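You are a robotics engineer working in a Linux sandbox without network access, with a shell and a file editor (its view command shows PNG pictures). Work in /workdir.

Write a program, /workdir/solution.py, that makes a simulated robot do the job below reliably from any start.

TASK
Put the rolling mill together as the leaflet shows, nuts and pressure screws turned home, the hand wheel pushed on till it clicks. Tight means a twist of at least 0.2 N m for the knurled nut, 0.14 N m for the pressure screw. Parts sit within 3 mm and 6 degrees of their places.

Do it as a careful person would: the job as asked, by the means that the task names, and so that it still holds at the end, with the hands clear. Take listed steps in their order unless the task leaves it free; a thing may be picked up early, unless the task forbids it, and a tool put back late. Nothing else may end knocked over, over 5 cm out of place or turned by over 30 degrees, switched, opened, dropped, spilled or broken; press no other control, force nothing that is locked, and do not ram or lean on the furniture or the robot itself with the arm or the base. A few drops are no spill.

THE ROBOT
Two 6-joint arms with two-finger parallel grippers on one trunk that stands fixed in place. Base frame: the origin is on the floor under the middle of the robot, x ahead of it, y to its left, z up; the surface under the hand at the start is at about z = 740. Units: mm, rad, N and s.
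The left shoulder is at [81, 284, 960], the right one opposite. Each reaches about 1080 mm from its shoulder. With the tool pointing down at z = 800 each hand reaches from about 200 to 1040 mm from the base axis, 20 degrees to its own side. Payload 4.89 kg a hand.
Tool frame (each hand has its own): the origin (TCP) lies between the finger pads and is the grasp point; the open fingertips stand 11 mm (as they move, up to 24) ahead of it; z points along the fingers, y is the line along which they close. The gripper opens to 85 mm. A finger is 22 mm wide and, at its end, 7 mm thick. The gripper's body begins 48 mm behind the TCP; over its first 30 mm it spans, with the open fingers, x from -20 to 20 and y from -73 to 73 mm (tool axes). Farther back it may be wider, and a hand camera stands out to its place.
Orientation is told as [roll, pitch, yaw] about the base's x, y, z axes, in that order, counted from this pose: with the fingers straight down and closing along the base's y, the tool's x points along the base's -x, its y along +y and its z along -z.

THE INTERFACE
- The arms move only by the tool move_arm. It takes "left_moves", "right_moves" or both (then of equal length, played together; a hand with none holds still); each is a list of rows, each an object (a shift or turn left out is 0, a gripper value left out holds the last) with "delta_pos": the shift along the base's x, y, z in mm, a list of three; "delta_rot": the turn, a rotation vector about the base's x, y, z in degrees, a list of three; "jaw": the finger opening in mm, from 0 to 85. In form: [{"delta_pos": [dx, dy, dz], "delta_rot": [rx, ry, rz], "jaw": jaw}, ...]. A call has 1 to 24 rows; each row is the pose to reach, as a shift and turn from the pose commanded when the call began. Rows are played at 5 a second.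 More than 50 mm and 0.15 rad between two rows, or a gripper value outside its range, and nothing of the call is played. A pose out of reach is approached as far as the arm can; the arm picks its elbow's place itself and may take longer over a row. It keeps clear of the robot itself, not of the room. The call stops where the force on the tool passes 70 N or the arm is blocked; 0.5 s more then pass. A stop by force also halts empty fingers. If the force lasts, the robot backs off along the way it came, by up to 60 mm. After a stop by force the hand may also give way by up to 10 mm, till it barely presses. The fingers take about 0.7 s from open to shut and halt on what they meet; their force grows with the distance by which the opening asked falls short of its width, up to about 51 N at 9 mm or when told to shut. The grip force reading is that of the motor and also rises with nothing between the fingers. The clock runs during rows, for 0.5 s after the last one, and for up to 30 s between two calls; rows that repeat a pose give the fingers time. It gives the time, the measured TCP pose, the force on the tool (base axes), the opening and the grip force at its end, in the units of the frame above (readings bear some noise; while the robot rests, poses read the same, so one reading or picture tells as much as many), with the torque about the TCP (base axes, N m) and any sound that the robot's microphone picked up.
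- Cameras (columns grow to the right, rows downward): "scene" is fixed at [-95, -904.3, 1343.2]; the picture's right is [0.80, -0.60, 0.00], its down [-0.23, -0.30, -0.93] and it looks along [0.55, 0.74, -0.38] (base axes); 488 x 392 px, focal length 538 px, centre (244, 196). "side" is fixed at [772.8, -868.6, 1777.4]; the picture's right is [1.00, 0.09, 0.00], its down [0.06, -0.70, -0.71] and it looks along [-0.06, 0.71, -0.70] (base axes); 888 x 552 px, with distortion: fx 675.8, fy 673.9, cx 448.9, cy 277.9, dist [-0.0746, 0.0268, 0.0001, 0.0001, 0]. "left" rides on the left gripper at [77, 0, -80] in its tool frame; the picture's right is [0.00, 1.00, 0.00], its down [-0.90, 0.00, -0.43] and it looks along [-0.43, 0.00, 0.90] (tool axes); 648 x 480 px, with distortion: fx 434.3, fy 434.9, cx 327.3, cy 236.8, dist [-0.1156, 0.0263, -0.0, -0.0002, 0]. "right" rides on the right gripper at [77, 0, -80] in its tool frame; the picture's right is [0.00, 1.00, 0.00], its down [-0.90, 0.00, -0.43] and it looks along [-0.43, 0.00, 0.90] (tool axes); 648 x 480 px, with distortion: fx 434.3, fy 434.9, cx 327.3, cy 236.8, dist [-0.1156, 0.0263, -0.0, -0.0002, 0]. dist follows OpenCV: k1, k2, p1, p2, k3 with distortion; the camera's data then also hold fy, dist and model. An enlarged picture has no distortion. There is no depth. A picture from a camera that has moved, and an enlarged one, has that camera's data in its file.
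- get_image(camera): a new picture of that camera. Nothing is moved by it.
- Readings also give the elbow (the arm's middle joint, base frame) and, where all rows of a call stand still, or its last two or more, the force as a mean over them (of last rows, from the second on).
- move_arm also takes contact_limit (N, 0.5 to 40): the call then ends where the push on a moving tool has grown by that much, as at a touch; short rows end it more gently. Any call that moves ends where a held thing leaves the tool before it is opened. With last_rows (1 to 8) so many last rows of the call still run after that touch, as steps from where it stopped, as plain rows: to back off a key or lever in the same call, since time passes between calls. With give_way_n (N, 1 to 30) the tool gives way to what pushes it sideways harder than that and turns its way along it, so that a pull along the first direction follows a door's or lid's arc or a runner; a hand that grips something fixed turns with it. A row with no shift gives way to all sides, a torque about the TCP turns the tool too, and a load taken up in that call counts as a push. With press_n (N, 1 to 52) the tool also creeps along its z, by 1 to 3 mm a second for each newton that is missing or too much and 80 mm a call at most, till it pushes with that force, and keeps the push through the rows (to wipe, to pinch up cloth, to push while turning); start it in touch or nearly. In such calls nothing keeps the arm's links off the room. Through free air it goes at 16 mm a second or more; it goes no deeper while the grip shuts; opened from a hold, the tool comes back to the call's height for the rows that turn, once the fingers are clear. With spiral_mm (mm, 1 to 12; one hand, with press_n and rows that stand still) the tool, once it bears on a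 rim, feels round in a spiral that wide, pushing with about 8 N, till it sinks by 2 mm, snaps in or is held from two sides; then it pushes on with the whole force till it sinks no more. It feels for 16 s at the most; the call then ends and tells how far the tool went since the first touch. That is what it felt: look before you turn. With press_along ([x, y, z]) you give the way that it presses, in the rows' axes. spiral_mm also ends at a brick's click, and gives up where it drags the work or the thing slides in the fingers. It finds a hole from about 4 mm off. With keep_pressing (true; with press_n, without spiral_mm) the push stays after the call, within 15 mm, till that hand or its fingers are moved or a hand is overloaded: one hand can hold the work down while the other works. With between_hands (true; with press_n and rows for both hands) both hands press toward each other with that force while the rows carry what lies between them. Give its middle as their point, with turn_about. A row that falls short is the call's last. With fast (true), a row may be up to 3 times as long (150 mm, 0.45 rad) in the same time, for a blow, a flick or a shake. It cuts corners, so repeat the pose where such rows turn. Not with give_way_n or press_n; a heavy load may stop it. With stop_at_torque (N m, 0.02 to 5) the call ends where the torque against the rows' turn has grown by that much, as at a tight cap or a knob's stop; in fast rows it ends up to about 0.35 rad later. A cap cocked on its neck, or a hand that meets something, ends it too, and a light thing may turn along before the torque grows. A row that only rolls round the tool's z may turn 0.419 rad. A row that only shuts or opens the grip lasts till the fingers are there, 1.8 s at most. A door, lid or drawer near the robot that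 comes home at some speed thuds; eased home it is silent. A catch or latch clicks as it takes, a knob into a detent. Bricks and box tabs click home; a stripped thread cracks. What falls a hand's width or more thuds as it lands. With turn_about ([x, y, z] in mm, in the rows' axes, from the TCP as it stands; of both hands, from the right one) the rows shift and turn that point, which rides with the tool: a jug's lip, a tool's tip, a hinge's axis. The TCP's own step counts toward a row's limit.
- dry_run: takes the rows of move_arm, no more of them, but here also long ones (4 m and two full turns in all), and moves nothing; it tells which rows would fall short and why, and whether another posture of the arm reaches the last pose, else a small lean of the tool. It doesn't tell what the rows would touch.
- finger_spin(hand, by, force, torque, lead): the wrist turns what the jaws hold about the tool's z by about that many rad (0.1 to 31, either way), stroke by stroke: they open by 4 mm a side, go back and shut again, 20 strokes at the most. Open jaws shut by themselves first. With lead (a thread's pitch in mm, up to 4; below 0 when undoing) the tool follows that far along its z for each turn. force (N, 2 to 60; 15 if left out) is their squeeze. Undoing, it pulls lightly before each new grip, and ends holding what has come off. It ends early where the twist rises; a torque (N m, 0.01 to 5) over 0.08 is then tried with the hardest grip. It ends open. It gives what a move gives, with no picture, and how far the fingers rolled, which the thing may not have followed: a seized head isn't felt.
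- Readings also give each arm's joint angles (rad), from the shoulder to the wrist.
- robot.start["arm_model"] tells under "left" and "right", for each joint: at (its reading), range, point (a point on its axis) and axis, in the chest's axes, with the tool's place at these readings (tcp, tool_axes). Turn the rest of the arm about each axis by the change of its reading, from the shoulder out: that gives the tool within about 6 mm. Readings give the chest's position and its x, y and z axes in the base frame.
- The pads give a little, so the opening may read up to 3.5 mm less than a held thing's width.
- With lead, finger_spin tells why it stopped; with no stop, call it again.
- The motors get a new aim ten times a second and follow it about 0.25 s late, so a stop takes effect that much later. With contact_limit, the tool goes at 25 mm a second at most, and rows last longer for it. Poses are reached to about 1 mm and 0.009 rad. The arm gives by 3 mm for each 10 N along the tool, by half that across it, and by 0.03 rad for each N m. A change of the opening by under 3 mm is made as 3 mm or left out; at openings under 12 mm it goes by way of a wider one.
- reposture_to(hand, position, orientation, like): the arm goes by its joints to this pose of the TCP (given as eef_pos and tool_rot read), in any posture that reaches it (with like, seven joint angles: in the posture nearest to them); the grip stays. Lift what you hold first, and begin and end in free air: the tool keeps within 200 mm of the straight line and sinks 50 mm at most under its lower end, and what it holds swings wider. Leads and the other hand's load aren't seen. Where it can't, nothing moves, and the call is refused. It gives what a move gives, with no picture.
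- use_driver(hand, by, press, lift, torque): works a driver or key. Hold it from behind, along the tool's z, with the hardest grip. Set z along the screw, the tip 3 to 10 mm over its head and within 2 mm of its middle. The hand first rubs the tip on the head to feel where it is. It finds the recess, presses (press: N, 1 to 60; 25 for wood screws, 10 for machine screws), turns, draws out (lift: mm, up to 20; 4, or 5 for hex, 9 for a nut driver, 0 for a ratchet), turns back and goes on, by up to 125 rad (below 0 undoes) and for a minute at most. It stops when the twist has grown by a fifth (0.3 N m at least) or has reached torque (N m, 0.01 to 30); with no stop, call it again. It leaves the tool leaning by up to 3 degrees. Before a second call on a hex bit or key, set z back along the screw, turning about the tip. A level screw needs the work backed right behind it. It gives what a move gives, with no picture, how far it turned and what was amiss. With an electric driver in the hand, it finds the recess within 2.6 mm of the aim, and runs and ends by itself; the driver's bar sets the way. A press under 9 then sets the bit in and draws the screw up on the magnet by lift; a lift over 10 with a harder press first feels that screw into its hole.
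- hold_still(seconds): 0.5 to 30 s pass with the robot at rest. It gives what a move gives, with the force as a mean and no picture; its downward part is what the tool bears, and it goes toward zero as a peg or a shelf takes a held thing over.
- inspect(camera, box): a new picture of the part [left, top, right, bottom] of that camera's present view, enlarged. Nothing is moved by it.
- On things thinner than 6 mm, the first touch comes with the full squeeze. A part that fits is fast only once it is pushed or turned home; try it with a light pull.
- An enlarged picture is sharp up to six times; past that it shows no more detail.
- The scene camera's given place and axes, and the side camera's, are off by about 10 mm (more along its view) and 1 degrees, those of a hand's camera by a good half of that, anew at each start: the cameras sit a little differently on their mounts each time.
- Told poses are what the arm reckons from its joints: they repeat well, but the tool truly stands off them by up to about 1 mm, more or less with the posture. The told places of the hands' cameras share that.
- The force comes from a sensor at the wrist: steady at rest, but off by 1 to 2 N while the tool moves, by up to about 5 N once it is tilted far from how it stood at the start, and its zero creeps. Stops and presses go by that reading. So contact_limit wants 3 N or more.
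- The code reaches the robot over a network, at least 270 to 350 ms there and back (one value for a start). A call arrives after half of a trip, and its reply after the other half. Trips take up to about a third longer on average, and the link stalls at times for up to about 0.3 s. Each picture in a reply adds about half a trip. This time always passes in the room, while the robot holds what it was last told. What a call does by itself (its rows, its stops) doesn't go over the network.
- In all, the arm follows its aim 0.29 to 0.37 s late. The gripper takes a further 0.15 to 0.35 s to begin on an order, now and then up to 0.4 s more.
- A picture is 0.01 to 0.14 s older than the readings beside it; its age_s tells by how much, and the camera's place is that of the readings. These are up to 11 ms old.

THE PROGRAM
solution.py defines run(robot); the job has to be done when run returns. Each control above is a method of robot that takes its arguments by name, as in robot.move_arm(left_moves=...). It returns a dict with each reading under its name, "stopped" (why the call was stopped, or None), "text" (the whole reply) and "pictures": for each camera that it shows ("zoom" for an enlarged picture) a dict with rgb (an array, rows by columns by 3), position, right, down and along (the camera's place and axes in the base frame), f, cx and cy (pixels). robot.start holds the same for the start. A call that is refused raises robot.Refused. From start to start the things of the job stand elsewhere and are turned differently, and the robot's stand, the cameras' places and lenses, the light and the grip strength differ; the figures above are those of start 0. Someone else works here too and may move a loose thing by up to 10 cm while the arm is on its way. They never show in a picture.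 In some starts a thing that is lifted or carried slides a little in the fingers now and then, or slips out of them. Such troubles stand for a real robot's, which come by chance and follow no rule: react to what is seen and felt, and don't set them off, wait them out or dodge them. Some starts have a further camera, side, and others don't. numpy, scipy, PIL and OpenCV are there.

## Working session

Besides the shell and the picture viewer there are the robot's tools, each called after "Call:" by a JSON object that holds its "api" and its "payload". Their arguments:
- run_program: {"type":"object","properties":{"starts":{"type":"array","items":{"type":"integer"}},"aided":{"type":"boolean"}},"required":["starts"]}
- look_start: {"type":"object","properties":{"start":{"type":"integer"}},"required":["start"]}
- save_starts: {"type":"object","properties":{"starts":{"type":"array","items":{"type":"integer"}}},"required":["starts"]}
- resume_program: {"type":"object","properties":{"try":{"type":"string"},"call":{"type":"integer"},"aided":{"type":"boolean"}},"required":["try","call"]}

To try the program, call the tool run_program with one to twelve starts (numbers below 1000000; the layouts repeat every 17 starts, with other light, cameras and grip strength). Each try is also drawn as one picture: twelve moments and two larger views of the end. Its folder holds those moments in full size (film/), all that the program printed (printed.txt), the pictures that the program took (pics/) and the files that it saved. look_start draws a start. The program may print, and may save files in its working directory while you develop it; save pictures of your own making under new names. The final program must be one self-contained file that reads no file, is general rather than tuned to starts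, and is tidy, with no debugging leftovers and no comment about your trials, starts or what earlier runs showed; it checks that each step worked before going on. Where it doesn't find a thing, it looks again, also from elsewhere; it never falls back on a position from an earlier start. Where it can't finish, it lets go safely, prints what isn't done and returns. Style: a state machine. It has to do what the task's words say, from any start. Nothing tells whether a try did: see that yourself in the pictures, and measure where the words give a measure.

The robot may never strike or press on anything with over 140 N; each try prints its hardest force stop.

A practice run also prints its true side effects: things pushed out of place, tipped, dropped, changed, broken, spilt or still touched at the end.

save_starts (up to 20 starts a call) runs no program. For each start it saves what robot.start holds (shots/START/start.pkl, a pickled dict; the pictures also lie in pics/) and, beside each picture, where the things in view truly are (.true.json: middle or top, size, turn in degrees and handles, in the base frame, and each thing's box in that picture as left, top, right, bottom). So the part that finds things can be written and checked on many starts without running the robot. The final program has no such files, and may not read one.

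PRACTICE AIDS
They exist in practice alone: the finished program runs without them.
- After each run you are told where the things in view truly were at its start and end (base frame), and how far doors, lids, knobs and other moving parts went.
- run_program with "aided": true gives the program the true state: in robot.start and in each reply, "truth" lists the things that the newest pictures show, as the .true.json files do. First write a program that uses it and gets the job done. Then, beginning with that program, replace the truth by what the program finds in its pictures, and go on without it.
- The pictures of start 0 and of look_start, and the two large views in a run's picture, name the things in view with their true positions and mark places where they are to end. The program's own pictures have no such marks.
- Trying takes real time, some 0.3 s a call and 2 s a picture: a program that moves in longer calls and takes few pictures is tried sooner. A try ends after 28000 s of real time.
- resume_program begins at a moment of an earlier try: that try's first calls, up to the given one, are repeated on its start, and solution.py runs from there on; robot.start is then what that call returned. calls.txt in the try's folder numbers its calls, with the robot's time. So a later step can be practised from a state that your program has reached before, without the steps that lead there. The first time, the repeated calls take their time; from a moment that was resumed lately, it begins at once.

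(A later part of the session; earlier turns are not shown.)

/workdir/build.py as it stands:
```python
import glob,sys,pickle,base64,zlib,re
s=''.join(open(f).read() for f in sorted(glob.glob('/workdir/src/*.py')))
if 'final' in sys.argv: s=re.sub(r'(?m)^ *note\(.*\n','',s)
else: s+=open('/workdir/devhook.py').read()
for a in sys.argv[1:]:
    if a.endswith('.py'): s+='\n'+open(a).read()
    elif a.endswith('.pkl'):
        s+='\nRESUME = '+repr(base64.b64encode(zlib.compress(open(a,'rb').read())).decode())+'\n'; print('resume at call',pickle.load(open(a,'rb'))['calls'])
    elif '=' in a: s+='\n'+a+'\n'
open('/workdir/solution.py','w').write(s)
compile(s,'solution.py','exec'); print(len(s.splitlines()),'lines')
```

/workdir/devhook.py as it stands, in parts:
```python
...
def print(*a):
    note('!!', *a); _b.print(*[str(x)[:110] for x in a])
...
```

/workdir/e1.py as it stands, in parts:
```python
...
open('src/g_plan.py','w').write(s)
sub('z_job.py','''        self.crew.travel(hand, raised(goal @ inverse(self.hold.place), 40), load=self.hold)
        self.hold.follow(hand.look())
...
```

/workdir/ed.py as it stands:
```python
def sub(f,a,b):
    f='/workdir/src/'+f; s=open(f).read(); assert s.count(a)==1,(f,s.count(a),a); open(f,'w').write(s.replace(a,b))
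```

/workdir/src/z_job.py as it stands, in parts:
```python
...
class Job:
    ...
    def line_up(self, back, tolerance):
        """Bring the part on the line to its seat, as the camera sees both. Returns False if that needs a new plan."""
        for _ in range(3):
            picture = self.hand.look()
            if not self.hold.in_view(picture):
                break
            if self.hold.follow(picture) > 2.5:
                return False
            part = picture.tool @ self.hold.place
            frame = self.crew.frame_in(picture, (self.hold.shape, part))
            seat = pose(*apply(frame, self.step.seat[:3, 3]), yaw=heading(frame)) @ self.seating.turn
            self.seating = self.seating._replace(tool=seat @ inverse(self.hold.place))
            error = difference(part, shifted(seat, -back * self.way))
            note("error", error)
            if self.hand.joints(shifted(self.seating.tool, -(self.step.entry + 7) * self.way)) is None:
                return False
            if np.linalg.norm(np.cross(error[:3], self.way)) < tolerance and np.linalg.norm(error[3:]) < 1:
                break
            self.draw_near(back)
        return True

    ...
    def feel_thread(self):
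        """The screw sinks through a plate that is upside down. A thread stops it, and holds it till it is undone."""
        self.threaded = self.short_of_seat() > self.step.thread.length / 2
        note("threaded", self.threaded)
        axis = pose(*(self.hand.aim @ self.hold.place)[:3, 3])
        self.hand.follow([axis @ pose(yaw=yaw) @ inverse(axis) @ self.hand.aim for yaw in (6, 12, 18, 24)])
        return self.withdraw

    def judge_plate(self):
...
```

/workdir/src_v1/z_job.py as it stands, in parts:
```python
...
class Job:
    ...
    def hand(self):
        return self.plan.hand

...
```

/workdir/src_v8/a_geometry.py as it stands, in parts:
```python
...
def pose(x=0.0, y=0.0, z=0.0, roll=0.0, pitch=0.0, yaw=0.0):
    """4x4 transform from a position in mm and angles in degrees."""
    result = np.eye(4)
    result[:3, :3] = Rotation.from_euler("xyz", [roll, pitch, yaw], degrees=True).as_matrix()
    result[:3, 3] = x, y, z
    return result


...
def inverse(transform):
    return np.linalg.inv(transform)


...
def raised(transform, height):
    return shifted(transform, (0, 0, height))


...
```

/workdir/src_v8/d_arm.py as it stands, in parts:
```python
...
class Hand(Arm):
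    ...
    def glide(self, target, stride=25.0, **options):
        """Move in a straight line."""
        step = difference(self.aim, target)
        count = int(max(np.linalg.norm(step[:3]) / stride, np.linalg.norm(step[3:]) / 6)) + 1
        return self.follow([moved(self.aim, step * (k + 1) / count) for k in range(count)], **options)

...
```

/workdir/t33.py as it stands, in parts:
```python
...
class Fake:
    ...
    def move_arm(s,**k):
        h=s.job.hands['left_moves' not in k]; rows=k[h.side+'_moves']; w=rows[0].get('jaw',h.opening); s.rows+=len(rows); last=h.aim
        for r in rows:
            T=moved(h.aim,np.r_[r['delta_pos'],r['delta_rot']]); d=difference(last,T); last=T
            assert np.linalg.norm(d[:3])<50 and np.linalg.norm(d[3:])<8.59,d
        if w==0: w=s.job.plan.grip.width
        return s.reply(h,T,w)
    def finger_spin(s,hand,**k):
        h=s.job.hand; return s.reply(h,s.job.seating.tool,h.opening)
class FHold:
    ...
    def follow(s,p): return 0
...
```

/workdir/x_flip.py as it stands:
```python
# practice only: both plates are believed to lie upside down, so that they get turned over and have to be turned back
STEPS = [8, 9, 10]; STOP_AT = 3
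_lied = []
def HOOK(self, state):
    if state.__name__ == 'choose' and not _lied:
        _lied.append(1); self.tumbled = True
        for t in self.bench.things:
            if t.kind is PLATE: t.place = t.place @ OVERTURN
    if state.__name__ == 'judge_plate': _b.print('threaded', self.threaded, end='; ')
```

```bash
cd /workdir && cat src/g_plan.py; tail -50 solution.py; ls runs | tail -20
```

```text
# ---------------------------------------------------------------- planning

# The tool's pose and opening for taking a thing, and the angle by which the closing fingers turn it.
Pick = namedtuple("Pick", "cost tool opening skew")
# The tool's pose with the part in its seat, the part's turn and lean there, and how far before that it is let go.
Seating = namedtuple("Seating", "cost tool turn drop")
# A part's place on the table, and the pose from which it is let go to get there.
Goal = namedtuple("Goal", "cost rest release")
# `goal` is None for the seat in the mill.
Plan = namedtuple("Plan", "hand thing grip pick goal")

STAND_OFF = 60.0
# How much the fingers open to leave a part on the table.
LET_GO = 12


def effort(tool, angles):
    """How unhandy a posture is: a tilted tool, a stretched arm, a wrist near the end of its turn."""
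    return (angle_between(tool[:3, 2], -Z) / 12 + 6 * max(0.0, 0.6 - angles[2]) + 0.2 * abs(angles[5])
            + 2 * max(0.0, abs(angles[5]) - 2.5))


@functools.cache
def clears_own_part(kind, grip):
    return hand_shape(round(grip.width + 6)).gap(grip.tool, kind.shape, np.eye(4)) > 1.5


@functools.cache
def takings(kind, grip):
    """The resting faces from which a grip can take a part, on a bare table."""
    if not clears_own_part(kind, grip):
        return set()
    corners = hand_shape(round(grip.width)).corners
    return {index for index, rest in enumerate(kind.rests) for tool in (rest @ twin @ grip.tool for twin in kind.twins)
            if tool[2, 2] < -0.45 and apply(tool, corners)[:, 2].min() > 2}


def tipped_poses(kind, lying, axis):
    """A lying part as it is tipped about an axis, for as long as it would fall back: (angle, pose) pairs."""
    corners, weight = kind.shape.corners, kind.shape.core.mean(0)
    yield 0, lying
    for angle in range(5, 60, 5):
        tipped = twist(np.r_[0, 0, 0, angle * axis]) @ lying
        pivot = corners[np.argmin(apply(tipped, corners)[:, 2])]
        if np.cross(axis, apply(tipped, weight) - apply(tipped, pivot))[2] < 2:
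            return
        yield angle, shifted(tipped, apply(lying, pivot) * (1, 1, 0) - apply(tipped, pivot))


@functools.cache
def leavings(kind, grip):
    """The goal for each resting face on which a grip can leave a part, on a bare table.

    Where the hand would meet the table first, the part is let fall or tip over a little.
    """
    corners = np.vstack([hand_shape(round(grip.width + more)).corners for more in (0, LET_GO)])
    goals = {}
    for (index, rest), twin in itertools.product(enumerate(kind.rests), kind.twins):
        forward = (rest @ twin @ grip.tool)[:3, 2]
        for angle, tipped in tipped_poses(kind, rest @ twin, unit(np.cross(Z, forward))) if forward[2] < 0.3 else ():
            tool = tipped @ grip.tool
            fall = max(0.0, 4.5 - apply(tool, corners)[:, 2].min())
            cost = angle / 5 + fall / 2 + angle_between(tool[:3, 2], -Z) / 12
            if tool[2, 2] < -0.55 and fall < 8 and (index not in goals or cost < goals[index].cost):
                goals[index] = Goal(cost, rest @ twin, raised(tipped, fall))
    return goals


class Planner:
    """Chooses the arm and the grip for a step, with a stop on the table where no single grip will do.

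    whim: how much chance weighs in the choice, so that a step that went wrong is tried in another way.
    """

    def __init__(self, bench, step, whim=0.0):
        self.bench, self.step, self.whim = bench, step, whim
        self.way = bench.frame.place[:3, :3] @ step.way
        self.seatings, self.dead_ends = {}, set()

    def handiest(self, hand, options, appraise):
        """The cheapest of (tool, detail) options, as (cost, tool, detail, result), or None.

        appraise(tool, detail) gives a further cost and a result, or None where the option won't do.
        """
        reachable = [(effort(tool, angles) + self.whim * self.bench.random.random(), tool, detail)
                     for tool, detail in options if tool[2, 2] < -0.3 and (angles := hand.joints(tool)) is not None]
        best = None
        for cost, tool, detail in sorted(reachable, key=lambda option: option[0]):
            if best is not None and cost >= best[0] - 0.2:
                break
            found = appraise(tool, detail)
            if found is not None and (best is None or cost + found[0] < best[0]):
                best = cost + found[0], tool, detail, found[1]
        return best

    def room(self, hand, tools, opening, margin, but=()):
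        """The least gap round the gripper over some poses; None if that is too small or the arm can't take them."""
        least = FAR
        for tool in tools:
            angles = hand.joints(tool)
            if angles is None or self.bench.arm_room(hand, angles) < 3 * margin:
                return None
            least = min(least, self.bench.room_round(hand_shape(round(opening)), tool, but),
                        self.bench.room_from_other_arm(hand, angles, parked=True) - 20)
            if least < margin:
                return None
        return least

    def pick(self, hand, thing, grip, skew=0, margin=3.0, twins=None):
        """The best way to take a thing with a grip, or None."""
        shape, slant = thing.kind.shape, np.radians(abs(skew))
        opening = min(85, round(grip.width / np.cos(slant) + 36 * np.tan(slant) + 8 + 2 * margin))
        turned = thing.turned(skew)

        def appraise(tool, _):
            if self.bench.height(hand_shape(round(grip.width)), tool) < 0.65 * margin:
                return None
            if skew and hand_shape(opening).gap(tool, shape, thing.place) < 2:
                return None
            ways = [tool, tool @ pose(z=-STAND_OFF), tool @ pose(z=-20), raised(tool, 40)]
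            room = self.room(hand, ways, opening, margin, [thing])
            return None if room is None else (0.3 * max(0.0, 8 - room), None)

        if not clears_own_part(thing.kind, grip) or skew and self.bench.room_round(shape, turned, [thing]) < 2:
            return None
        twins = twins or grip.twins or thing.kind.twins
        best = self.handiest(hand, [(turned @ twin @ grip.tool, None) for twin in twins], appraise)
        return best and Pick(best[0], best[1], opening, skew)

    def push(self, thing):
        """The hand and the pick with which the fingertips can best push a thing into its seat, or None."""
        options = [(hand, pick) for hand in self.bench.hands for push in thing.kind.pushes
                   if (pick := self.pick(hand, thing, push, margin=1.0))]
        return min(options, key=lambda option: option[1].cost, default=None)

    def seating(self, hand, held, width, margin=1.8):
        """The best way to bring a part, held at a place in the tool's frame, to its seat, or None."""
        step, seat = self.step, self.bench.frame.place @ self.step.seat

        def appraise(tool, _):
            backs = np.linspace(step.slack, step.entry + 10, int(step.entry / 20) + 2)
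            ways = [shifted(tool, -back * self.way) for back in backs] + [step.leaving(tool)]
            room = self.room(hand, ways, width + 8, margin)
            if room is None:
                return None
            drop = step.slack
            while drop > 0 and self.room(hand, [shifted(tool, (1 - drop) * self.way)], width + 8, margin):
                drop -= 1
            return 0.3 * max(0.0, 8 - room) + 0.1 * drop, drop

        side = inverse(seat)[:3, :3] @ unit(np.cross(Z, hand.base - seat[:3, 3]))
        for lean in (0, 1, 2, 3, 4) if step.thread else (0,):
            tipped = pose(z=step.rim) @ twist(np.r_[0, 0, 0, lean * side]) @ pose(z=-step.rim)
            options = [(seat @ tipped @ twin @ inverse(held), tipped @ twin) for twin in step.kind.twins]
            best = self.handiest(hand, options, appraise)
            if best:
                return Seating(best[0] + 3 * lean, *best[1:])
        return None

    def seating_for(self, hand, grip):
        """The seating for a grip. A threaded part may be set in with any grip, and gripped anew to be turned."""
        if (hand, grip) not in self.seatings:
            fit = (grip.firm or self.step.thread) and clears_own_part(self.step.kind, grip)
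            self.seatings[hand, grip] = self.seating(hand, inverse(grip.tool), grip.width) if fit else None
        return self.seatings[hand, grip]

    def direct(self, things, **leeway):
        """The cheapest plan that takes one of the things straight to its seat, or None."""
        best, least = None, np.inf
        for grip, hand, thing in itertools.product(self.step.kind.grips, self.bench.hands, things):
            if grip.cost >= least - 0.5:
                break
            seating = self.seating_for(hand, grip)
            pick = seating and grip.cost + seating.cost < least - 0.3 and self.pick(hand, thing, grip, **leeway)
            if pick and grip.cost + seating.cost + pick.cost < least:
                best, least = Plan(hand, thing, grip, pick, None), grip.cost + seating.cost + pick.cost
        return best

    def stages(self):
        """The stops on the table that lead to a grip which fits the part: (grip, goal) pairs, last stop first."""
        kind, stages = self.step.kind, []
        faces, known = set(), set()
        for grip in kind.grips:
            if takings(kind, grip) - faces and any(self.seating_for(hand, grip) for hand in self.bench.hands):
                faces |= takings(kind, grip)
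        while faces:
            known |= faces
            stage = [(grip, goal) for grip in kind.grips
                     for index, goal in leavings(kind, grip).items() if index in faces]
            stages.append(sorted(stage, key=lambda pair: pair[0].cost + pair[1].cost))
            faces = {index for grip, _ in stage for index in takings(kind, grip)} - known
        return stages

    def free_spots(self, hand, thing):
        """Bare spots on the table, the best for a hand to work at first."""
        radius = thing.kind.shape.radius + 22
        clearing = Shape([cylinder(radius, 1, 60, count=10)], spacing=10)
        spots = apply(self.bench.frame.place, [(x, y, 0) for x in np.linspace(radius - 235, 160, 9)
                                               for y in range(-480, 421, 30)])
        shared = np.array([560, hand.sign * 90, self.bench.level])
        for spot in sorted(spots, key=lambda spot: np.linalg.norm(spot - shared)):
            place = pose(*spot)
            if (self.bench.room_round(clearing, place) > 0
                    and FRAME.shape.gap(self.bench.frame.place, clearing, place) > 15):
                yield spot

    def set_down(self, hand, thing, grip, goal, stage=None):
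        """A goal moved to where a hand can leave a thing so, and whence it can go on to the stage after; or None."""
        others = [other for other in self.bench.things if other is not thing]

        def appraise(_, spot):
            there = Thing(thing.kind, spot @ goal.rest)
            with self.bench.supposing(others):
                if not self.pick(hand, Thing(thing.kind, spot @ goal.release), grip, twins=[pose()]):
                    return None
            with self.bench.supposing([*others, there]):
                fine = stage is None or (self.advance([there], stage - 1) if stage else self.direct([there]))
            return (0, None) if fine else None

        for point in itertools.islice(self.free_spots(hand, thing), 0, 30, 3):
            spots = [pose(*point, yaw=yaw) for yaw in range(0, 360, 15)]
            best = self.handiest(hand, [(spot @ goal.release @ grip.tool, spot) for spot in spots], appraise)
            if best:
                return Goal(best[0], best[2] @ goal.rest, best[2] @ goal.release)
        return None

    def advance(self, things, stage, **leeway):
        """A plan that takes one of the things to a stop of the given stage, or None."""
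        for (grip, goal), hand, thing in itertools.product(self.stages[stage], self.bench.hands, things):
            if (hand, grip, stage) not in self.dead_ends and (pick := self.pick(hand, thing, grip, **leeway)):
                if placed := self.set_down(hand, thing, grip, goal, stage):
                    return Plan(hand, thing, grip, pick, placed)
                self.dead_ends.add((hand, grip, stage))
        return None

    def relay(self, things, **leeway):
        """A plan that brings one of the things nearer to a pose from which it can be fitted, or None."""
        return next(filter(None, (self.advance(things, stage, **leeway) for stage in range(len(self.stages)))), None)

    def put_aside(self, hand, thing, grip):
        """Any free place on the table for a thing that a hand holds, or None. What comes in a holder stays there."""
        if thing.kind.stand is not None:
            return None
        goals = sorted(leavings(thing.kind, grip).values(), key=lambda goal: goal.cost)
        return next(filter(None, (self.set_down(hand, thing, grip, goal) for goal in goals)), None)

    def make_room(self, things):
        """A plan that takes a loose neighbour away from one of the things, or None."""
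        for thing, other in itertools.product(things, self.bench.things):
            gap = thing.kind.shape.gap(thing.place, other.kind.shape, other.place)
            if other.loose and other not in things and gap < FAR:
                for grip, hand in itertools.product(other.kind.grips, self.bench.hands):
                    pick = self.pick(hand, other, grip)
                    goal = self.put_aside(hand, other, grip) if pick else None
                    if goal is not None:
                        return Plan(hand, other, grip, pick, goal)
        return None

    def plans(self, things):
        """Plans, or None in their place, from the roomiest to the tightest."""
        yield self.direct(things)
        yield self.relay(things)
        for skew in (15, -15, 28, -28, 40, -40):
            yield self.relay(things, skew=skew)
        yield self.make_room(things)
        yield self.direct(things, margin=1.0)
        yield self.relay(things, margin=1.0)

    def plan(self, things):
        return next(filter(None, self.plans(things)), None)

    def turning(self):
        """The hand, the grip and the seating with which a threaded part can best be turned, or None."""
        options = [(hand, grip, seating) for hand in self.bench.hands for grip in self.step.kind.grips
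                   if grip.firm and (seating := self.seating_for(hand, grip))]
        return min(options, key=lambda option: option[2].cost, default=None)
import numpy as np
def show(tag, r):
    print(tag, r['left_eef_pos'][2], round(np.degrees(r['left_tool_rot'][2]), 1), 'Fz', r['left_ft_force'][2], 'T', r['left_wrist_torque'][2], 'w', r['left_grip_width'], (r.get('stopped') or '')[:30], [(t['centre'][2], t['yaw']) for t in r.get('truth', []) if 'plate' in t['name'] and t['centre'][2] > 800])
    return r
def go(robot, d, n, rot=0, **k):
    return robot.move_arm(left_moves=[{'delta_pos': (np.array(d, float) * (i + 1) / n).tolist(), 'delta_rot': [0, 0, rot * (i + 1) / n]} for i in range(n)], **k)
def run(robot):
    show('start', robot.start)
    show('up', go(robot, (0, 0, 3), 2))
    for i in range(8):
        show('turn', go(robot, (0, 0, 0), 1, 3))
    show('up', go(robot, (0, 0, 10), 2))
037_start306
037_start307
037_start309
037_start310
037_start312
037_start317
037_start318
037_start319
037_start321
037_start322
038_start318
039_start318
040_start318
041_start318
042_start0
043_start0
044_start0
045_start1
045_start3
046_start0
```

```bash
cd /workdir && cat > solution.py <<'EOF'
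import numpy as np
def show(tag, r):
    print(tag, r['left_eef_pos'][2], round(np.degrees(r['left_tool_rot'][2]), 1), 'Fz', r['left_ft_force'][2], 'T', r['left_wrist_torque'][2], 'w', r['left_grip_width'], (r.get('stopped') or '')[:30], [(t['centre'][2], t['yaw']) for t in r.get('truth', []) if 'plate' in t['name'] and t['centre'][2] > 800])
    return r
def go(robot, d, n, rot=0, **k):
    return robot.move_arm(left_moves=[{'delta_pos': (np.array(d, float) * (i + 1) / n).tolist(), 'delta_rot': [0, 0, rot * (i + 1) / n]} for i in range(n)], **k)
def run(robot):
    show('start', robot.start)
    for k in range(4):
        show('turn', go(robot, (0, 0, 0), 8, 16, stop_at_torque=0.1))
        show('up', go(robot, (0, 0, 8), 2))
        show('up', go(robot, (0, 0, 8), 2))
        show('down', go(robot, (0, 0, -10), 2))
        show('touch', go(robot, (0, 0, -12), 3, contact_limit=7))
EOF
```

```text
(no output)
```

Call:
{"api": "resume_program", "payload": {"try": "043_start0", "call": 94, "aided": true}}

```text
start 0: the program ran to its end; ended at 240 s after 20 calls; force stops 0; side effects: mill screw0 is still touched; picture: runs/047_start0/film.png
truly, at the start (base frame, mm): saddle bearing middle [531.0, 238.0, 750.0], turned -106.0 degrees; saddle bearing middle [516.0, 298.0, 750.0], turned -116.0 degrees; double bearing middle [611.0, 347.0, 760.0], turned -81.0 degrees; double bearing middle [897.0, 327.0, 760.0], turned 12.0 degrees; arch bearing middle [838.0, 159.0, 756.0], turned -93.0 degrees; arch bearing middle [704.0, 203.0, 756.0], turned -90.0 degrees; long roller middle [707.0, -240.0, 768.0], turned 0.0 degrees; short roller middle [793.0, -224.0, 768.0], turned -180.0 degrees; bridge plate middle [685.0, 421.0, 746.0],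 turned -18.0 degrees; bridge plate middle [516.0, 395.0, 746.0], turned 164.0 degrees; feed table middle [506.0, 141.0, 756.0], turned -46.0 degrees; feed table middle [548.0, -20.0, 756.0], turned 142.0 degrees; gear guard middle [841.0, 441.0, 799.0], turned 134.0 degrees; knurled nut middle [477.0, -107.0, 747.0], turned -65.0 degrees; knurled nut middle [871.0, -28.0, 747.0], turned -56.0 degrees; knurled nut middle [617.0, 289.0, 747.0], turned 4.0 degrees
truly, at the end (base frame, mm): saddle bearing middle [531.0, 238.0, 750.0], turned -106.0 degrees; saddle bearing middle [516.0, 298.0, 750.0], turned -116.0 degrees; double bearing middle [611.0, 347.0, 760.0], turned -81.0 degrees; double bearing middle [897.0, 327.0, 760.0], turned 12.0 degrees; arch bearing middle [838.0, 159.0, 756.0], turned -93.0 degrees; arch bearing middle [704.0, 203.0, 756.0], turned -90.0 degrees; long roller middle [707.0, -240.0, 768.0], turned 0.0 degrees; short roller middle [793.0, -224.0, 768.0], turned -180.0 degrees; bridge plate middle [685.0, 421.0, 746.0], turned -18.0 degrees; bridge plate middle [701.0, 102.0, 883.0], turned 90.0 degrees; feed table middle [506.0, 141.0, 756.0], turned -46.0 degrees; feed table middle [548.0, -20.0, 756.0], turned 142.0 degrees; gear guard middle [841.0, 441.0, 799.0], turned 134.0 degrees; knurled nut middle [477.0, -107.0, 747.0], turned -65.0 degrees; knurled nut middle [871.0, -28.0, 747.0], turned -56.0 degrees; knurled nut middle [617.0, 289.0, 747.0], turned 4.0 degrees
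start 943.2 2.1 Fz 0.9 T 0.03 w 34.7 stopped in row 4 (left hand):  [(883.0, 90.0)]
turn 943.2 6.7 Fz 0.6 T 0.05 w 34.7 stopped in row 5 (left hand):  [(883.0, 91.0)]
up 950.1 6.6 Fz -2.6 T -0.01 w 34.7  [(890.0, 91.0)]
up 959.1 6.6 Fz -3.0 T -0.01 w 34.7  [(899.0, 91.0)]
down 949.3 6.6 Fz -2.4 T 0.01 w 34.7  [(889.0, 91.0)]
touch 943.1 6.6 Fz -1.7 T 0.02 w 34.7 stopped in row 3 (left hand):  [(883.0, 91.0)]
turn 943.3 8.2 Fz -1.7 T 0.01 w 34.7 stopped in row 3 (left hand):  [(883.0, 91.0)]
up 950.7 7.7 Fz -2.5 T -0.01 w 34.7  [(891.0, 91.0)]
up 959.5 7.7 Fz -2.4 T -0.02 w 34.7  [(899.0, 91.0)]
down 949.4 7.6 Fz -2.2 T 0.0 w 34.7  [(889.0, 91.0)]
touch 943.2 7.7 Fz -1.8 T 0.01 w 34.7 stopped in row 3 (left hand):  [(883.0, 91.0)]
turn 943.4 8.8 Fz -2.0 T 0.01 w 34.7 stopped in row 3 (left hand):  [(883.0, 90.0)]
up 951.0 8.8 Fz -2.3 T -0.02 w 34.7  [(891.0, 90.0)]
up 958.8 8.8 Fz -2.2 T -0.01 w 34.7  [(899.0, 90.0)]
down 949.4 8.8 Fz -2.3 T 0.01 w 34.7  [(889.0, 90.0)]
touch 942.9 8.8 Fz -1.3 T 0.04 w 34.7 stopped in row 3 (left hand):  [(883.0, 90.0)]
turn 943.1 11.0 Fz -1.8 T 0.01 w 34.4 stopped in row 3 (left hand):  [(883.0, 90.0)]
up 950.7 10.5 Fz -2.8 T 0.0 w 34.4  [(891.0, 90.0)]
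up 959.4 10.5 Fz -2.8 T -0.01 w 34.4  [(899.0, 90.0)]
down 948.9 10.5 Fz -2.1 T 0.0 w 34.4  [(889.0, 90.0)]
touch 943.0 10.5 Fz -1.2 T 0.01 w 34.4 stopped in row 3 (left hand):  [(883.0, 90.0)]
```

```bash
cd /workdir && cat > solution.py <<'EOF'
import numpy as np
def show(tag, r):
    print(tag, r['left_eef_pos'][2], round(np.degrees(r['left_tool_rot'][2]), 1), 'Fz', r['left_ft_force'][2], 'T', r['left_wrist_torque'][2], 'w', r['left_grip_width'], (r.get('stopped') or '')[:30], [(t['centre'][2], t['yaw']) for t in r.get('truth', []) if 'plate' in t['name'] and t['centre'][2] > 800])
    return r
def go(robot, d, n, rot=0, **k):
    return robot.move_arm(left_moves=[{'delta_pos': (np.array(d, float) * (i + 1) / n).tolist(), 'delta_rot': [0, 0, rot * (i + 1) / n]} for i in range(n)], **k)
def run(robot):
    show('start', robot.start)
    for a in (6, 8, 10, 10, 12, 12):
        show('turn %d' % a, go(robot, (0, 0, 0), 3, a))
        show('up', go(robot, (0, 0, 10), 2))
        show('back', go(robot, (0, 0, 0), 2, -a))
        show('touch', go(robot, (0, 0, -16), 4, contact_limit=7))
EOF
```

```text
(no output)
```

Call:
{"api": "resume_program", "payload": {"try": "043_start0", "call": 94, "aided": true}}

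```text
start 0: the program ran to its end; ended at 248 s after 24 calls; force stops 0; side effects: mill screw0 is still touched; picture: runs/048_start0/film.png
truly, at the start (base frame, mm): saddle bearing middle [531.0, 238.0, 750.0], turned -106.0 degrees; saddle bearing middle [516.0, 298.0, 750.0], turned -116.0 degrees; double bearing middle [611.0, 347.0, 760.0], turned -81.0 degrees; double bearing middle [897.0, 327.0, 760.0], turned 12.0 degrees; arch bearing middle [838.0, 159.0, 756.0], turned -93.0 degrees; arch bearing middle [704.0, 203.0, 756.0], turned -90.0 degrees; long roller middle [707.0, -240.0, 768.0], turned 0.0 degrees; short roller middle [793.0, -224.0, 768.0], turned -180.0 degrees; bridge plate middle [685.0, 421.0, 746.0], turned -18.0 degrees; bridge plate middle [516.0, 395.0, 746.0], turned 164.0 degrees; feed table middle [506.0, 141.0, 756.0], turned -46.0 degrees; feed table middle [548.0, -20.0, 756.0], turned 142.0 degrees; gear guard middle [841.0, 441.0, 799.0], turned 134.0 degrees; knurled nut middle [477.0, -107.0, 747.0], turned -65.0 degrees; knurled nut middle [871.0, -28.0, 747.0], turned -56.0 degrees; knurled nut middle [617.0, 289.0, 747.0], turned 4.0 degrees
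truly, at the end (base frame, mm): saddle bearing middle [531.0, 238.0, 750.0], turned -106.0 degrees; saddle bearing middle [516.0, 298.0, 750.0], turned -116.0 degrees; double bearing middle [611.0, 347.0, 760.0], turned -81.0 degrees; double bearing middle [897.0, 327.0, 760.0], turned 12.0 degrees; arch bearing middle [838.0, 159.0, 756.0], turned -93.0 degrees; arch bearing middle [704.0, 203.0, 756.0], turned -90.0 degrees; long roller middle [707.0, -240.0, 768.0], turned 0.0 degrees; short roller middle [793.0, -224.0, 768.0], turned -180.0 degrees; bridge plate middle [685.0, 421.0, 746.0], turned -18.0 degrees; bridge plate middle [701.0, 102.0, 883.0], turned 89.0 degrees; feed table middle [506.0, 141.0, 756.0], turned -46.0 degrees; feed table middle [548.0, -20.0, 756.0], turned 142.0 degrees; gear guard middle [841.0, 441.0, 799.0], turned 134.0 degrees; knurled nut middle [477.0, -107.0, 747.0], turned -65.0 degrees; knurled nut middle [871.0, -28.0, 747.0], turned -56.0 degrees; knurled nut middle [617.0, 289.0, 747.0], turned 4.0 degrees
start 943.2 2.1 Fz 0.9 T 0.03 w 34.7 stopped in row 4 (left hand):  [(883.0, 90.0)]
turn 6 943.2 7.1 Fz 0.4 T -0.48 w 34.7  [(883.0, 91.0)]
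up 953.2 8.4 Fz -0.8 T -0.03 w 34.7  [(883.0, 91.0)]
back 953.0 2.1 Fz -0.8 T 0.0 w 34.7  [(883.0, 91.0)]
touch 943.0 2.1 Fz 1.0 T 0.0 w 34.7 stopped in row 4 (left hand):  [(883.0, 91.0)]
turn 8 943.0 9.5 Fz 1.0 T -0.28 w 34.4  [(883.0, 91.0)]
up 952.8 10.1 Fz -0.8 T -0.01 w 34.4  [(883.0, 91.0)]
back 953.0 2.0 Fz -0.9 T -0.02 w 34.4  [(883.0, 91.0)]
touch 943.1 2.1 Fz 0.4 T 0.02 w 34.4 stopped in row 4 (left hand):  [(883.0, 91.0)]
turn 10 943.1 10.9 Fz 0.9 T -0.67 w 33.1  [(883.0, 91.0)]
up 953.0 12.1 Fz -0.4 T 0.0 w 33.1  [(883.0, 91.0)]
back 953.1 2.0 Fz -0.7 T -0.01 w 33.1  [(883.0, 91.0)]
touch 943.0 2.1 Fz 0.8 T 0.01 w 33.1 stopped in row 4 (left hand):  [(883.0, 91.0)]
turn 10 942.9 10.6 Fz 0.2 T -0.89 w 34.4  [(883.0, 91.0)]
up 952.9 12.2 Fz -0.9 T 0.0 w 34.4  [(883.0, 90.0)]
back 953.6 1.9 Fz -0.6 T -0.01 w 34.4  [(883.0, 90.0)]
touch 943.0 2.0 Fz 1.0 T 0.01 w 34.4 stopped in row 4 (left hand):  [(883.0, 90.0)]
turn 12 942.9 13.2 Fz 0.9 T -0.57 w 34.7  [(883.0, 91.0)]
up 952.6 14.2 Fz -0.5 T 0.01 w 34.7  [(883.0, 91.0)]
back 952.7 2.1 Fz -0.5 T 0.0 w 34.7  [(883.0, 91.0)]
touch 942.8 2.2 Fz 1.5 T 0.01 w 34.7 stopped in row 4 (left hand):  [(883.0, 91.0)]
turn 12 942.8 14.3 Fz 1.1 T -0.19 w 34.0  [(883.0, 91.0)]
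up 951.7 14.4 Fz -2.6 T -0.1 w 34.0  [(892.0, 91.0)]
back 952.0 2.6 Fz -2.6 T 0.02 w 34.0  [(892.0, 89.0)]
touch 942.8 3.0 Fz 1.4 T 0.04 w 34.0 stopped in row 4 (left hand):  [(883.0, 89.0)]
```

```bash
cd /workdir && cat > solution.py <<'EOF'
import numpy as np
def show(tag, r):
    print(tag, r['left_eef_pos'][2], round(np.degrees(r['left_tool_rot'][2]), 1), 'Fz', r['left_ft_force'][2], 'T', r['left_wrist_torque'][2], 'w', r['left_grip_width'], (r.get('stopped') or '')[:30], [(t['centre'][2], t['yaw']) for t in r.get('truth', []) if 'plate' in t['name'] and t['centre'][2] > 800])
    return r
def go(robot, d, n, rot=0, **k):
    return robot.move_arm(left_moves=[{'delta_pos': (np.array(d, float) * (i + 1) / n).tolist(), 'delta_rot': [0, 0, rot * (i + 1) / n]} for i in range(n)], **k)
def run(robot):
    show('start', robot.start)
    for k in range(6):
        r = show('out', robot.move_arm(left_moves=[{'delta_pos': [0, 0, z], 'delta_rot': [0, 0, a]} for a, z in ((3, 0), (6, 0), (7, 1), (8, 4), (8, 10))]))
        show('back', go(robot, (0, 0, 0), 2, -8))
        show('touch', go(robot, (0, 0, -16), 4, contact_limit=7))
    r = show('spin', robot.finger_spin(hand='left', by=-1, force=20, torque=0.3, lead=-1.25))
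    print(r['text'][:400])
    show('up', go(robot, (0, 0, 10), 2))
EOF
```

```text
(no output)
```

Call:
{"api": "resume_program", "payload": {"try": "043_start0", "call": 94, "aided": true}}

```text
start 0: the program ran to its end; ended at 258 s after 20 calls; force stops 0; side effects: none; picture: runs/049_start0/film.png
truly, at the start (base frame, mm): saddle bearing middle [531.0, 238.0, 750.0], turned -106.0 degrees; saddle bearing middle [516.0, 298.0, 750.0], turned -116.0 degrees; double bearing middle [611.0, 347.0, 760.0], turned -81.0 degrees; double bearing middle [897.0, 327.0, 760.0], turned 12.0 degrees; arch bearing middle [838.0, 159.0, 756.0], turned -93.0 degrees; arch bearing middle [704.0, 203.0, 756.0], turned -90.0 degrees; long roller middle [707.0, -240.0, 768.0], turned 0.0 degrees; short roller middle [793.0, -224.0, 768.0], turned -180.0 degrees; bridge plate middle [685.0, 421.0, 746.0], turned -18.0 degrees; bridge plate middle [516.0, 395.0, 746.0], turned 164.0 degrees; feed table middle [506.0, 141.0, 756.0], turned -46.0 degrees; feed table middle [548.0, -20.0, 756.0], turned 142.0 degrees; gear guard middle [841.0, 441.0, 799.0], turned 134.0 degrees; knurled nut middle [477.0, -107.0, 747.0], turned -65.0 degrees; knurled nut middle [871.0, -28.0, 747.0], turned -56.0 degrees; knurled nut middle [617.0, 289.0, 747.0], turned 4.0 degrees
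truly, at the end (base frame, mm): saddle bearing middle [531.0, 238.0, 750.0], turned -106.0 degrees; saddle bearing middle [516.0, 298.0, 750.0], turned -116.0 degrees; double bearing middle [611.0, 347.0, 760.0], turned -81.0 degrees; double bearing middle [897.0, 327.0, 760.0], turned 12.0 degrees; arch bearing middle [838.0, 159.0, 756.0], turned -93.0 degrees; arch bearing middle [704.0, 203.0, 756.0], turned -90.0 degrees; long roller middle [707.0, -240.0, 768.0], turned 0.0 degrees; short roller middle [793.0, -224.0, 768.0], turned -180.0 degrees; bridge plate middle [685.0, 421.0, 746.0], turned -18.0 degrees; bridge plate middle [700.0, 101.0, 883.0], turned 90.0 degrees; feed table middle [506.0, 141.0, 756.0], turned -46.0 degrees; feed table middle [548.0, -20.0, 756.0], turned 142.0 degrees; gear guard middle [841.0, 441.0, 799.0], turned 134.0 degrees; knurled nut middle [477.0, -107.0, 747.0], turned -65.0 degrees; knurled nut middle [871.0, -28.0, 747.0], turned -56.0 degrees; knurled nut middle [617.0, 289.0, 747.0], turned 4.0 degrees
start 943.2 2.1 Fz 0.9 T 0.03 w 34.7 stopped in row 4 (left hand):  [(883.0, 90.0)]
out 953.6 10.2 Fz -0.8 T -0.02 w 34.7  [(883.0, 91.0)]
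back 952.8 2.2 Fz -0.6 T 0.01 w 34.7  [(883.0, 91.0)]
touch 943.2 2.3 Fz 1.5 T 0.01 w 34.7 stopped in row 4 (left hand):  [(883.0, 91.0)]
out 952.7 10.1 Fz -2.9 T -0.03 w 34.0  [(892.0, 91.0)]
back 952.8 2.1 Fz -2.6 T 0.02 w 34.0  [(892.0, 89.0)]
touch 943.5 2.1 Fz -1.9 T 0.01 w 34.0 stopped in row 4 (left hand):  [(883.0, 89.0)]
out 952.6 10.2 Fz -3.0 T -0.01 w 34.0  [(892.0, 91.0)]
back 952.6 2.4 Fz -2.8 T 0.01 w 34.0  [(892.0, 89.0)]
touch 943.5 2.4 Fz -1.6 T 0.02 w 34.0 stopped in row 4 (left hand):  [(883.0, 89.0)]
out 953.0 10.3 Fz -2.4 T 0.0 w 33.7  [(893.0, 91.0)]
back 953.1 2.3 Fz -2.6 T 0.0 w 33.7  [(893.0, 89.0)]
touch 943.2 2.3 Fz -1.1 T 0.01 w 33.7 stopped in row 4 (left hand):  [(883.0, 89.0)]
out 952.7 10.2 Fz -2.8 T -0.01 w 33.7  [(893.0, 91.0)]
back 952.8 2.4 Fz -2.7 T 0.02 w 33.7  [(893.0, 89.0)]
touch 943.3 1.9 Fz -1.2 T 0.0 w 33.7 stopped in row 4 (left hand):  [(883.0, 89.0)]
out 952.7 10.0 Fz -2.4 T 0.01 w 33.7  [(892.0, 90.0)]
back 952.7 2.2 Fz -2.7 T 0.02 w 33.7  [(893.0, 89.0)]
touch 943.2 2.2 Fz -1.5 T 0.03 w 33.7 stopped in row 4 (left hand):  [(883.0, 89.0)]
spin 943.7 17.6 Fz 0.6 T -0.01 w 50.0 the twist at the wrist rose to [(883.0, 90.0)]
clock: 256.6
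left_eef_pos: [700.9, 101.9, 943.7]
left_tool_rot: [0.007, 0.003, 0.307]
left_ft_force: [-0.1, 0.0, 0.6]
left_mean force: [0.11, 0.11, 0.61]
left_wrist_torque: [0.01, 0.0, -0.01]
left_grip_width: 50.0
left_gripper_force: 0.0
left_joint angles: [0.274, 0.583, 0.0, 1.321, 1.897, 1.576, 0.581]
left_elbow: [283.0, 349.9, 1315.2]
right_eef_pos: [291.4, -560.8, 1150.8]
right_tool_rot: [0.0,
up 954.0 17.6 Fz 0.3 T -0.01 w 50.0  [(883.0, 90.0)]
```

```bash
cd /workdir && cat > solution.py <<'EOF'
import numpy as np
def show(tag, r):
    print(tag, r['left_eef_pos'][2], round(np.degrees(r['left_tool_rot'][2]), 1), 'Fz', r['left_ft_force'][2], 'T', r['left_wrist_torque'][2], 'w', r['left_grip_width'], [(t['centre'][2], t['yaw']) for t in r.get('truth', []) if 'plate' in t['name'] and t['centre'][2] > 800])
    return r
def go(robot, d, n, rot=0, **k):
    return robot.move_arm(left_moves=[{'delta_pos': (np.array(d, float) * (i + 1) / n).tolist(), 'delta_rot': [0, 0, rot * (i + 1) / n]} for i in range(n)], **k)
def run(robot):
    show('start', robot.start)
    for k in range(8):
        for j in range(3):
            r = go(robot, (0, 0, 0), 2, 6)
            t = r['left_wrist_torque'][2]
            r = show('  up (T %.2f)' % t, go(robot, (0, 0, 4), 1))
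        go(robot, (0, 0, 0), 3, -18)
        show('touch', go(robot, (0, 0, -18), 4, contact_limit=7))
EOF
```

```text
(no output)
```

Call:
{"api": "resume_program", "payload": {"try": "043_start0", "call": 94, "aided": true}}

```text
start 0: the program ran to its end; ended at 298 s after 64 calls; force stops 0; side effects: mill screw0 is still touched; picture: runs/050_start0/film.png
truly, at the start (base frame, mm): saddle bearing middle [531.0, 238.0, 750.0], turned -106.0 degrees; saddle bearing middle [516.0, 298.0, 750.0], turned -116.0 degrees; double bearing middle [611.0, 347.0, 760.0], turned -81.0 degrees; double bearing middle [897.0, 327.0, 760.0], turned 12.0 degrees; arch bearing middle [838.0, 159.0, 756.0], turned -93.0 degrees; arch bearing middle [704.0, 203.0, 756.0], turned -90.0 degrees; long roller middle [707.0, -240.0, 768.0], turned 0.0 degrees; short roller middle [793.0, -224.0, 768.0], turned -180.0 degrees; bridge plate middle [685.0, 421.0, 746.0], turned -18.0 degrees; bridge plate middle [516.0, 395.0, 746.0], turned 164.0 degrees; feed table middle [506.0, 141.0, 756.0], turned -46.0 degrees; feed table middle [548.0, -20.0, 756.0], turned 142.0 degrees; gear guard middle [841.0, 441.0, 799.0], turned 134.0 degrees; knurled nut middle [477.0, -107.0, 747.0], turned -65.0 degrees; knurled nut middle [871.0, -28.0, 747.0], turned -56.0 degrees; knurled nut middle [617.0, 289.0, 747.0], turned 4.0 degrees
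truly, at the end (base frame, mm): saddle bearing middle [531.0, 238.0, 750.0], turned -106.0 degrees; saddle bearing middle [516.0, 298.0, 750.0], turned -116.0 degrees; double bearing middle [611.0, 347.0, 760.0], turned -81.0 degrees; double bearing middle [897.0, 327.0, 760.0], turned 12.0 degrees; arch bearing middle [838.0, 159.0, 756.0], turned -93.0 degrees; arch bearing middle [704.0, 203.0, 756.0], turned -90.0 degrees; long roller middle [707.0, -240.0, 768.0], turned 0.0 degrees; short roller middle [793.0, -224.0, 768.0], turned -180.0 degrees; bridge plate middle [685.0, 421.0, 746.0], turned -18.0 degrees; bridge plate middle [700.0, 102.0, 883.0], turned 91.0 degrees; feed table middle [506.0, 141.0, 756.0], turned -46.0 degrees; feed table middle [548.0, -20.0, 756.0], turned 142.0 degrees; gear guard middle [841.0, 441.0, 799.0], turned 134.0 degrees; knurled nut middle [477.0, -107.0, 747.0], turned -65.0 degrees; knurled nut middle [871.0, -28.0, 747.0], turned -56.0 degrees; knurled nut middle [617.0, 289.0, 747.0], turned 4.0 degrees
start 943.2 2.1 Fz 0.9 T 0.03 w 34.7 [(883.0, 90.0)]
  up (T -0.48) 947.3 8.6 Fz -0.8 T 0.0 w 34.7 [(883.0, 91.0)]
  up (T -0.01) 950.7 14.0 Fz -0.7 T -0.01 w 34.7 [(883.0, 91.0)]
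  up (T 0.00) 955.2 20.1 Fz -0.9 T -0.02 w 34.7 [(883.0, 91.0)]
touch 943.1 2.4 Fz 1.0 T 0.0 w 34.7 [(883.0, 91.0)]
  up (T -0.32) 945.4 7.9 Fz -4.8 T -0.24 w 34.4 [(885.0, 91.0)]
  up (T 0.01) 950.8 14.1 Fz -0.7 T -0.01 w 34.4 [(883.0, 91.0)]
  up (T 0.00) 954.9 19.9 Fz -0.8 T -0.01 w 34.4 [(883.0, 91.0)]
touch 943.1 2.3 Fz 0.8 T 0.03 w 34.4 [(883.0, 91.0)]
  up (T -0.01) 946.1 7.9 Fz -2.3 T 0.0 w 33.7 [(886.0, 90.0)]
  up (T -0.80) 951.3 14.1 Fz -0.6 T -0.02 w 33.1 [(883.0, 91.0)]
  up (T 0.01) 954.8 19.8 Fz -0.3 T 0.0 w 33.1 [(883.0, 91.0)]
touch 943.3 2.2 Fz 0.6 T 0.0 w 33.1 [(883.0, 91.0)]
  up (T -1.15) 947.3 8.1 Fz -0.2 T 0.01 w 34.0 [(883.0, 91.0)]
  up (T 0.01) 951.0 14.2 Fz -0.8 T -0.01 w 34.0 [(883.0, 91.0)]
  up (T 0.00) 955.0 20.0 Fz -0.6 T 0.0 w 34.0 [(883.0, 91.0)]
touch 943.1 2.2 Fz 1.4 T -0.04 w 34.0 [(883.0, 91.0)]
  up (T -0.89) 947.2 8.1 Fz -0.1 T 0.01 w 34.4 [(883.0, 91.0)]
  up (T 0.00) 950.9 13.8 Fz 0.0 T -0.01 w 34.4 [(883.0, 91.0)]
  up (T -0.01) 955.0 20.0 Fz -0.4 T 0.0 w 34.4 [(883.0, 91.0)]
touch 943.2 2.2 Fz 1.6 T 0.0 w 34.4 [(883.0, 91.0)]
  up (T -0.78) 947.0 8.6 Fz -0.5 T 0.01 w 34.7 [(883.0, 91.0)]
  up (T 0.01) 950.7 14.0 Fz 0.0 T 0.01 w 34.7 [(883.0, 91.0)]
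  up (T -0.01) 954.6 19.8 Fz -0.7 T 0.01 w 34.7 [(883.0, 91.0)]
touch 943.0 1.9 Fz 1.2 T -0.01 w 34.7 [(883.0, 91.0)]
  up (T -0.61) 944.5 7.6 Fz -6.0 T -0.4 w 34.7 [(885.0, 91.0)]
  up (T -0.02) 950.7 14.1 Fz -0.6 T 0.0 w 34.7 [(883.0, 91.0)]
  up (T 0.00) 955.1 19.9 Fz -0.9 T -0.02 w 34.7 [(883.0, 91.0)]
touch 943.0 2.2 Fz 1.5 T 0.0 w 34.7 [(883.0, 91.0)]
  up (T -0.46) 947.3 8.2 Fz -0.2 T 0.01 w 34.7 [(883.0, 91.0)]
  up (T -0.01) 950.8 14.0 Fz -0.6 T 0.0 w 34.7 [(883.0, 91.0)]
  up (T -0.01) 955.1 20.0 Fz -0.6 T 0.0 w 34.7 [(883.0, 91.0)]
touch 943.1 2.3 Fz 1.3 T 0.02 w 34.7 [(883.0, 91.0)]
```

```bash
cd /workdir && python3 - <<'EOF'
from ed import sub
sub('z_job.py','''        self.hand.follow([axis @ pose(yaw=yaw) @ inverse(axis) @ self.hand.aim for yaw in (6, 12, 18, 24)])
        return self.withdraw
''','''        for _ in range(3):
            self.hand.glide(axis @ pose(yaw=6) @ inverse(axis) @ self.hand.aim)
            self.hand.glide(raised(self.hand.aim, 4))
        return self.withdraw
''')
EOF
python3 build.py x_flip.py; cat devhook.py
```

```text
2565 lines


# ---- development only
import pickle as _pk, time as _time, builtins as _b, base64 as _b64, zlib as _zl, traceback as _tb
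np.set_printoptions(precision=2, suppress=True, linewidth=200)
_count = itertools.count()
_calls = [0]; _clock = [0.0]
RESUME = None; STOP_AT = 99; EXTRA = None; STEPS = None; HOOK = None
def note(*a, **k):
    with open('log.txt', 'a') as f: _b.print(*[round(float(x), 2) if isinstance(x, (float, np.floating)) else x for x in a], file=f)
def print(*a):
    note('!!', *a); _b.print(*[str(x)[:110] for x in a])
_picture = Hand.picture
def _saving(self, data):
    n = next(_count)
    d = dict(data, rgb=cv2.imencode('.png', np.asarray(data['rgb']))[1], side=self.side, told=TOLD_MOUNT, mount=self.mount, opening=self.opening,
             state=_dump(_job[0]) if _job and _job[0].bench else None)
    _pk.dump(d, open(f'p{n:03d}.pkl', 'wb'))
    note(f'  [p{n:03d} {self.side}]')
    return _picture(self, data)
Hand.picture = _saving
_job = []
class _Robot:
    def __init__(self, robot): self._r = robot; self.start = robot.start; self.Refused = robot.Refused
    def __getattr__(self, name):
        def call(**k):
            _calls[0] += 1
            try: r = getattr(self._r, name)(**k)
            except self.Refused as e: note(f'  #{_calls[0]} {name} REFUSED {e}'); raise
            if name not in ('get_image', 'inspect', 'dry_run'):
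                side = k.get('hand') or ('left' if 'left_moves' in k else 'right'); rows = k.get(side + '_moves', ())
                o = ' '.join(f'{a[:7]}={np.round(b, 2)}' for a, b in k.items() if 'moves' not in a and a != 'hand')
                jaw = [round(x['jaw']) for x in rows if 'jaw' in x]; _clock[0] = r.get('clock', 0)
                snd = [l for l in r['text'].splitlines() if any(w in l.lower() for w in ('sound', 'heard', 'click', 'thud', 'crack', 'leant', 'hardest'))]
                note(f"  #{_calls[0]} t={_clock[0]:.0f} {name[:4]} {side[0]}{len(rows)} {jaw or ''}{o} -> {np.array(r[side+'_eef_pos'])} F{np.array(r[side+'_ft_force'])} w{r[side+'_grip_width']} g{r[side+'_gripper_force']}",
                      ('STOP ' + r['stopped'][:90]) if r['stopped'] else '', *snd)
                if name != 'move_arm' or 'spiral_mm' in k: note('     TEXT', ' | '.join(l for l in r['text'].splitlines() if not l.startswith(('left', 'right', 'chest', 'clock'))), 'torque', r[side + '_wrist_torque'])
            return r
        return call
_KINDS = {k.name: k for k in [FRAME, LEAFLET, *HOLDERS, *PARTS]}
def _dump(job):
    th = job.bench.things; L = _LEAF[0]
    return dict(things=[(t.kind.name, t.place, t.loose, t.score) for t in th], done=[(L.index(s), th.index(t)) for s, t in job.done.items() if t in th], calls=_calls[0],
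                held=job.hold and job.plan and (job.plan.thing.kind.name, job.hold.place), step=L.index(job.step) if job.step in L else None,
                mounts=[((h.bias, h.looks), h.mount, h.aim) for h in job.hands], start=_START[0])
_START = [None]; _LEAF = [None]
_advance = Job.advance
def _logged(self, state):
    if state.__name__ == 'next_step':
        _pk.dump(_dump(self), open(f'state{len(self.done):02d}_{_calls[0]}.pkl', 'wb'))
        if len(self.done) >= STOP_AT: return None
    else: note(f'== {state.__name__} step {len(self.done)} {self.name if self.step else ""} cpu {_time.process_time():.0f}')
    if HOOK: HOOK(self, state)
    new = _advance(self, state)
    if new and new.__name__ == 'approach':
        p = self.plan; note('plan', p.hand.side, p.thing.kind.name, p.thing.centre, 'tilt', angle_between(p.pick.tool[:3, 2], -Z), 'skew', p.pick.skew, 'w', p.grip.width, 'goal', p.goal and p.goal.rest[:3, 3])
    return new
Job.advance = _logged
_real_run = run
_init = Job.__init__
def _init2(self, robot):
    _init(self, robot); _job.append(self); _LEAF[0] = self.steps
    if STEPS: self.steps = [self.steps[i] for i in STEPS] + [s for i, s in enumerate(self.steps) if i not in STEPS]
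Job.__init__ = _init2
def run(robot):
    try: _dev_run(_Robot(robot))
    except Exception: note(_tb.format_exc()); raise
def _dev_run(robot):
    if RESUME is None:
        s = robot.start; _START[0] = {'arm_model': s['arm_model'], 'chest position': s['chest position']}
        return _real_run(robot)
    d = _pk.loads(_zl.decompress(_b64.b64decode(RESUME))); _START[0] = d['start']; _calls[0] = d['calls']
    now = robot._r.hold_still(seconds=0.5); _calls[0] += 1
    robot.start = {**now, **d['start']}
    job = Job(robot)
    for h, (told, mount, aim) in zip(job.hands, d['mounts']): (h.bias, h.looks), h.mount, h.aim = told, mount, aim; h.read(now)
    things = [Thing(_KINDS[n], p, l, s) for n, p, l, s in d['things']]
    job.bench = Bench(things[0].place, job.hands); job.bench.frame, job.bench.leaflet = things[:2]; job.bench.things = things
    job.crew = Crew(job.hands, job.bench); job.done = {_LEAF[0][s]: things[i] for s, i in d['done']}
    if EXTRA: return EXTRA(job)
    job.run(job.next_step)
```

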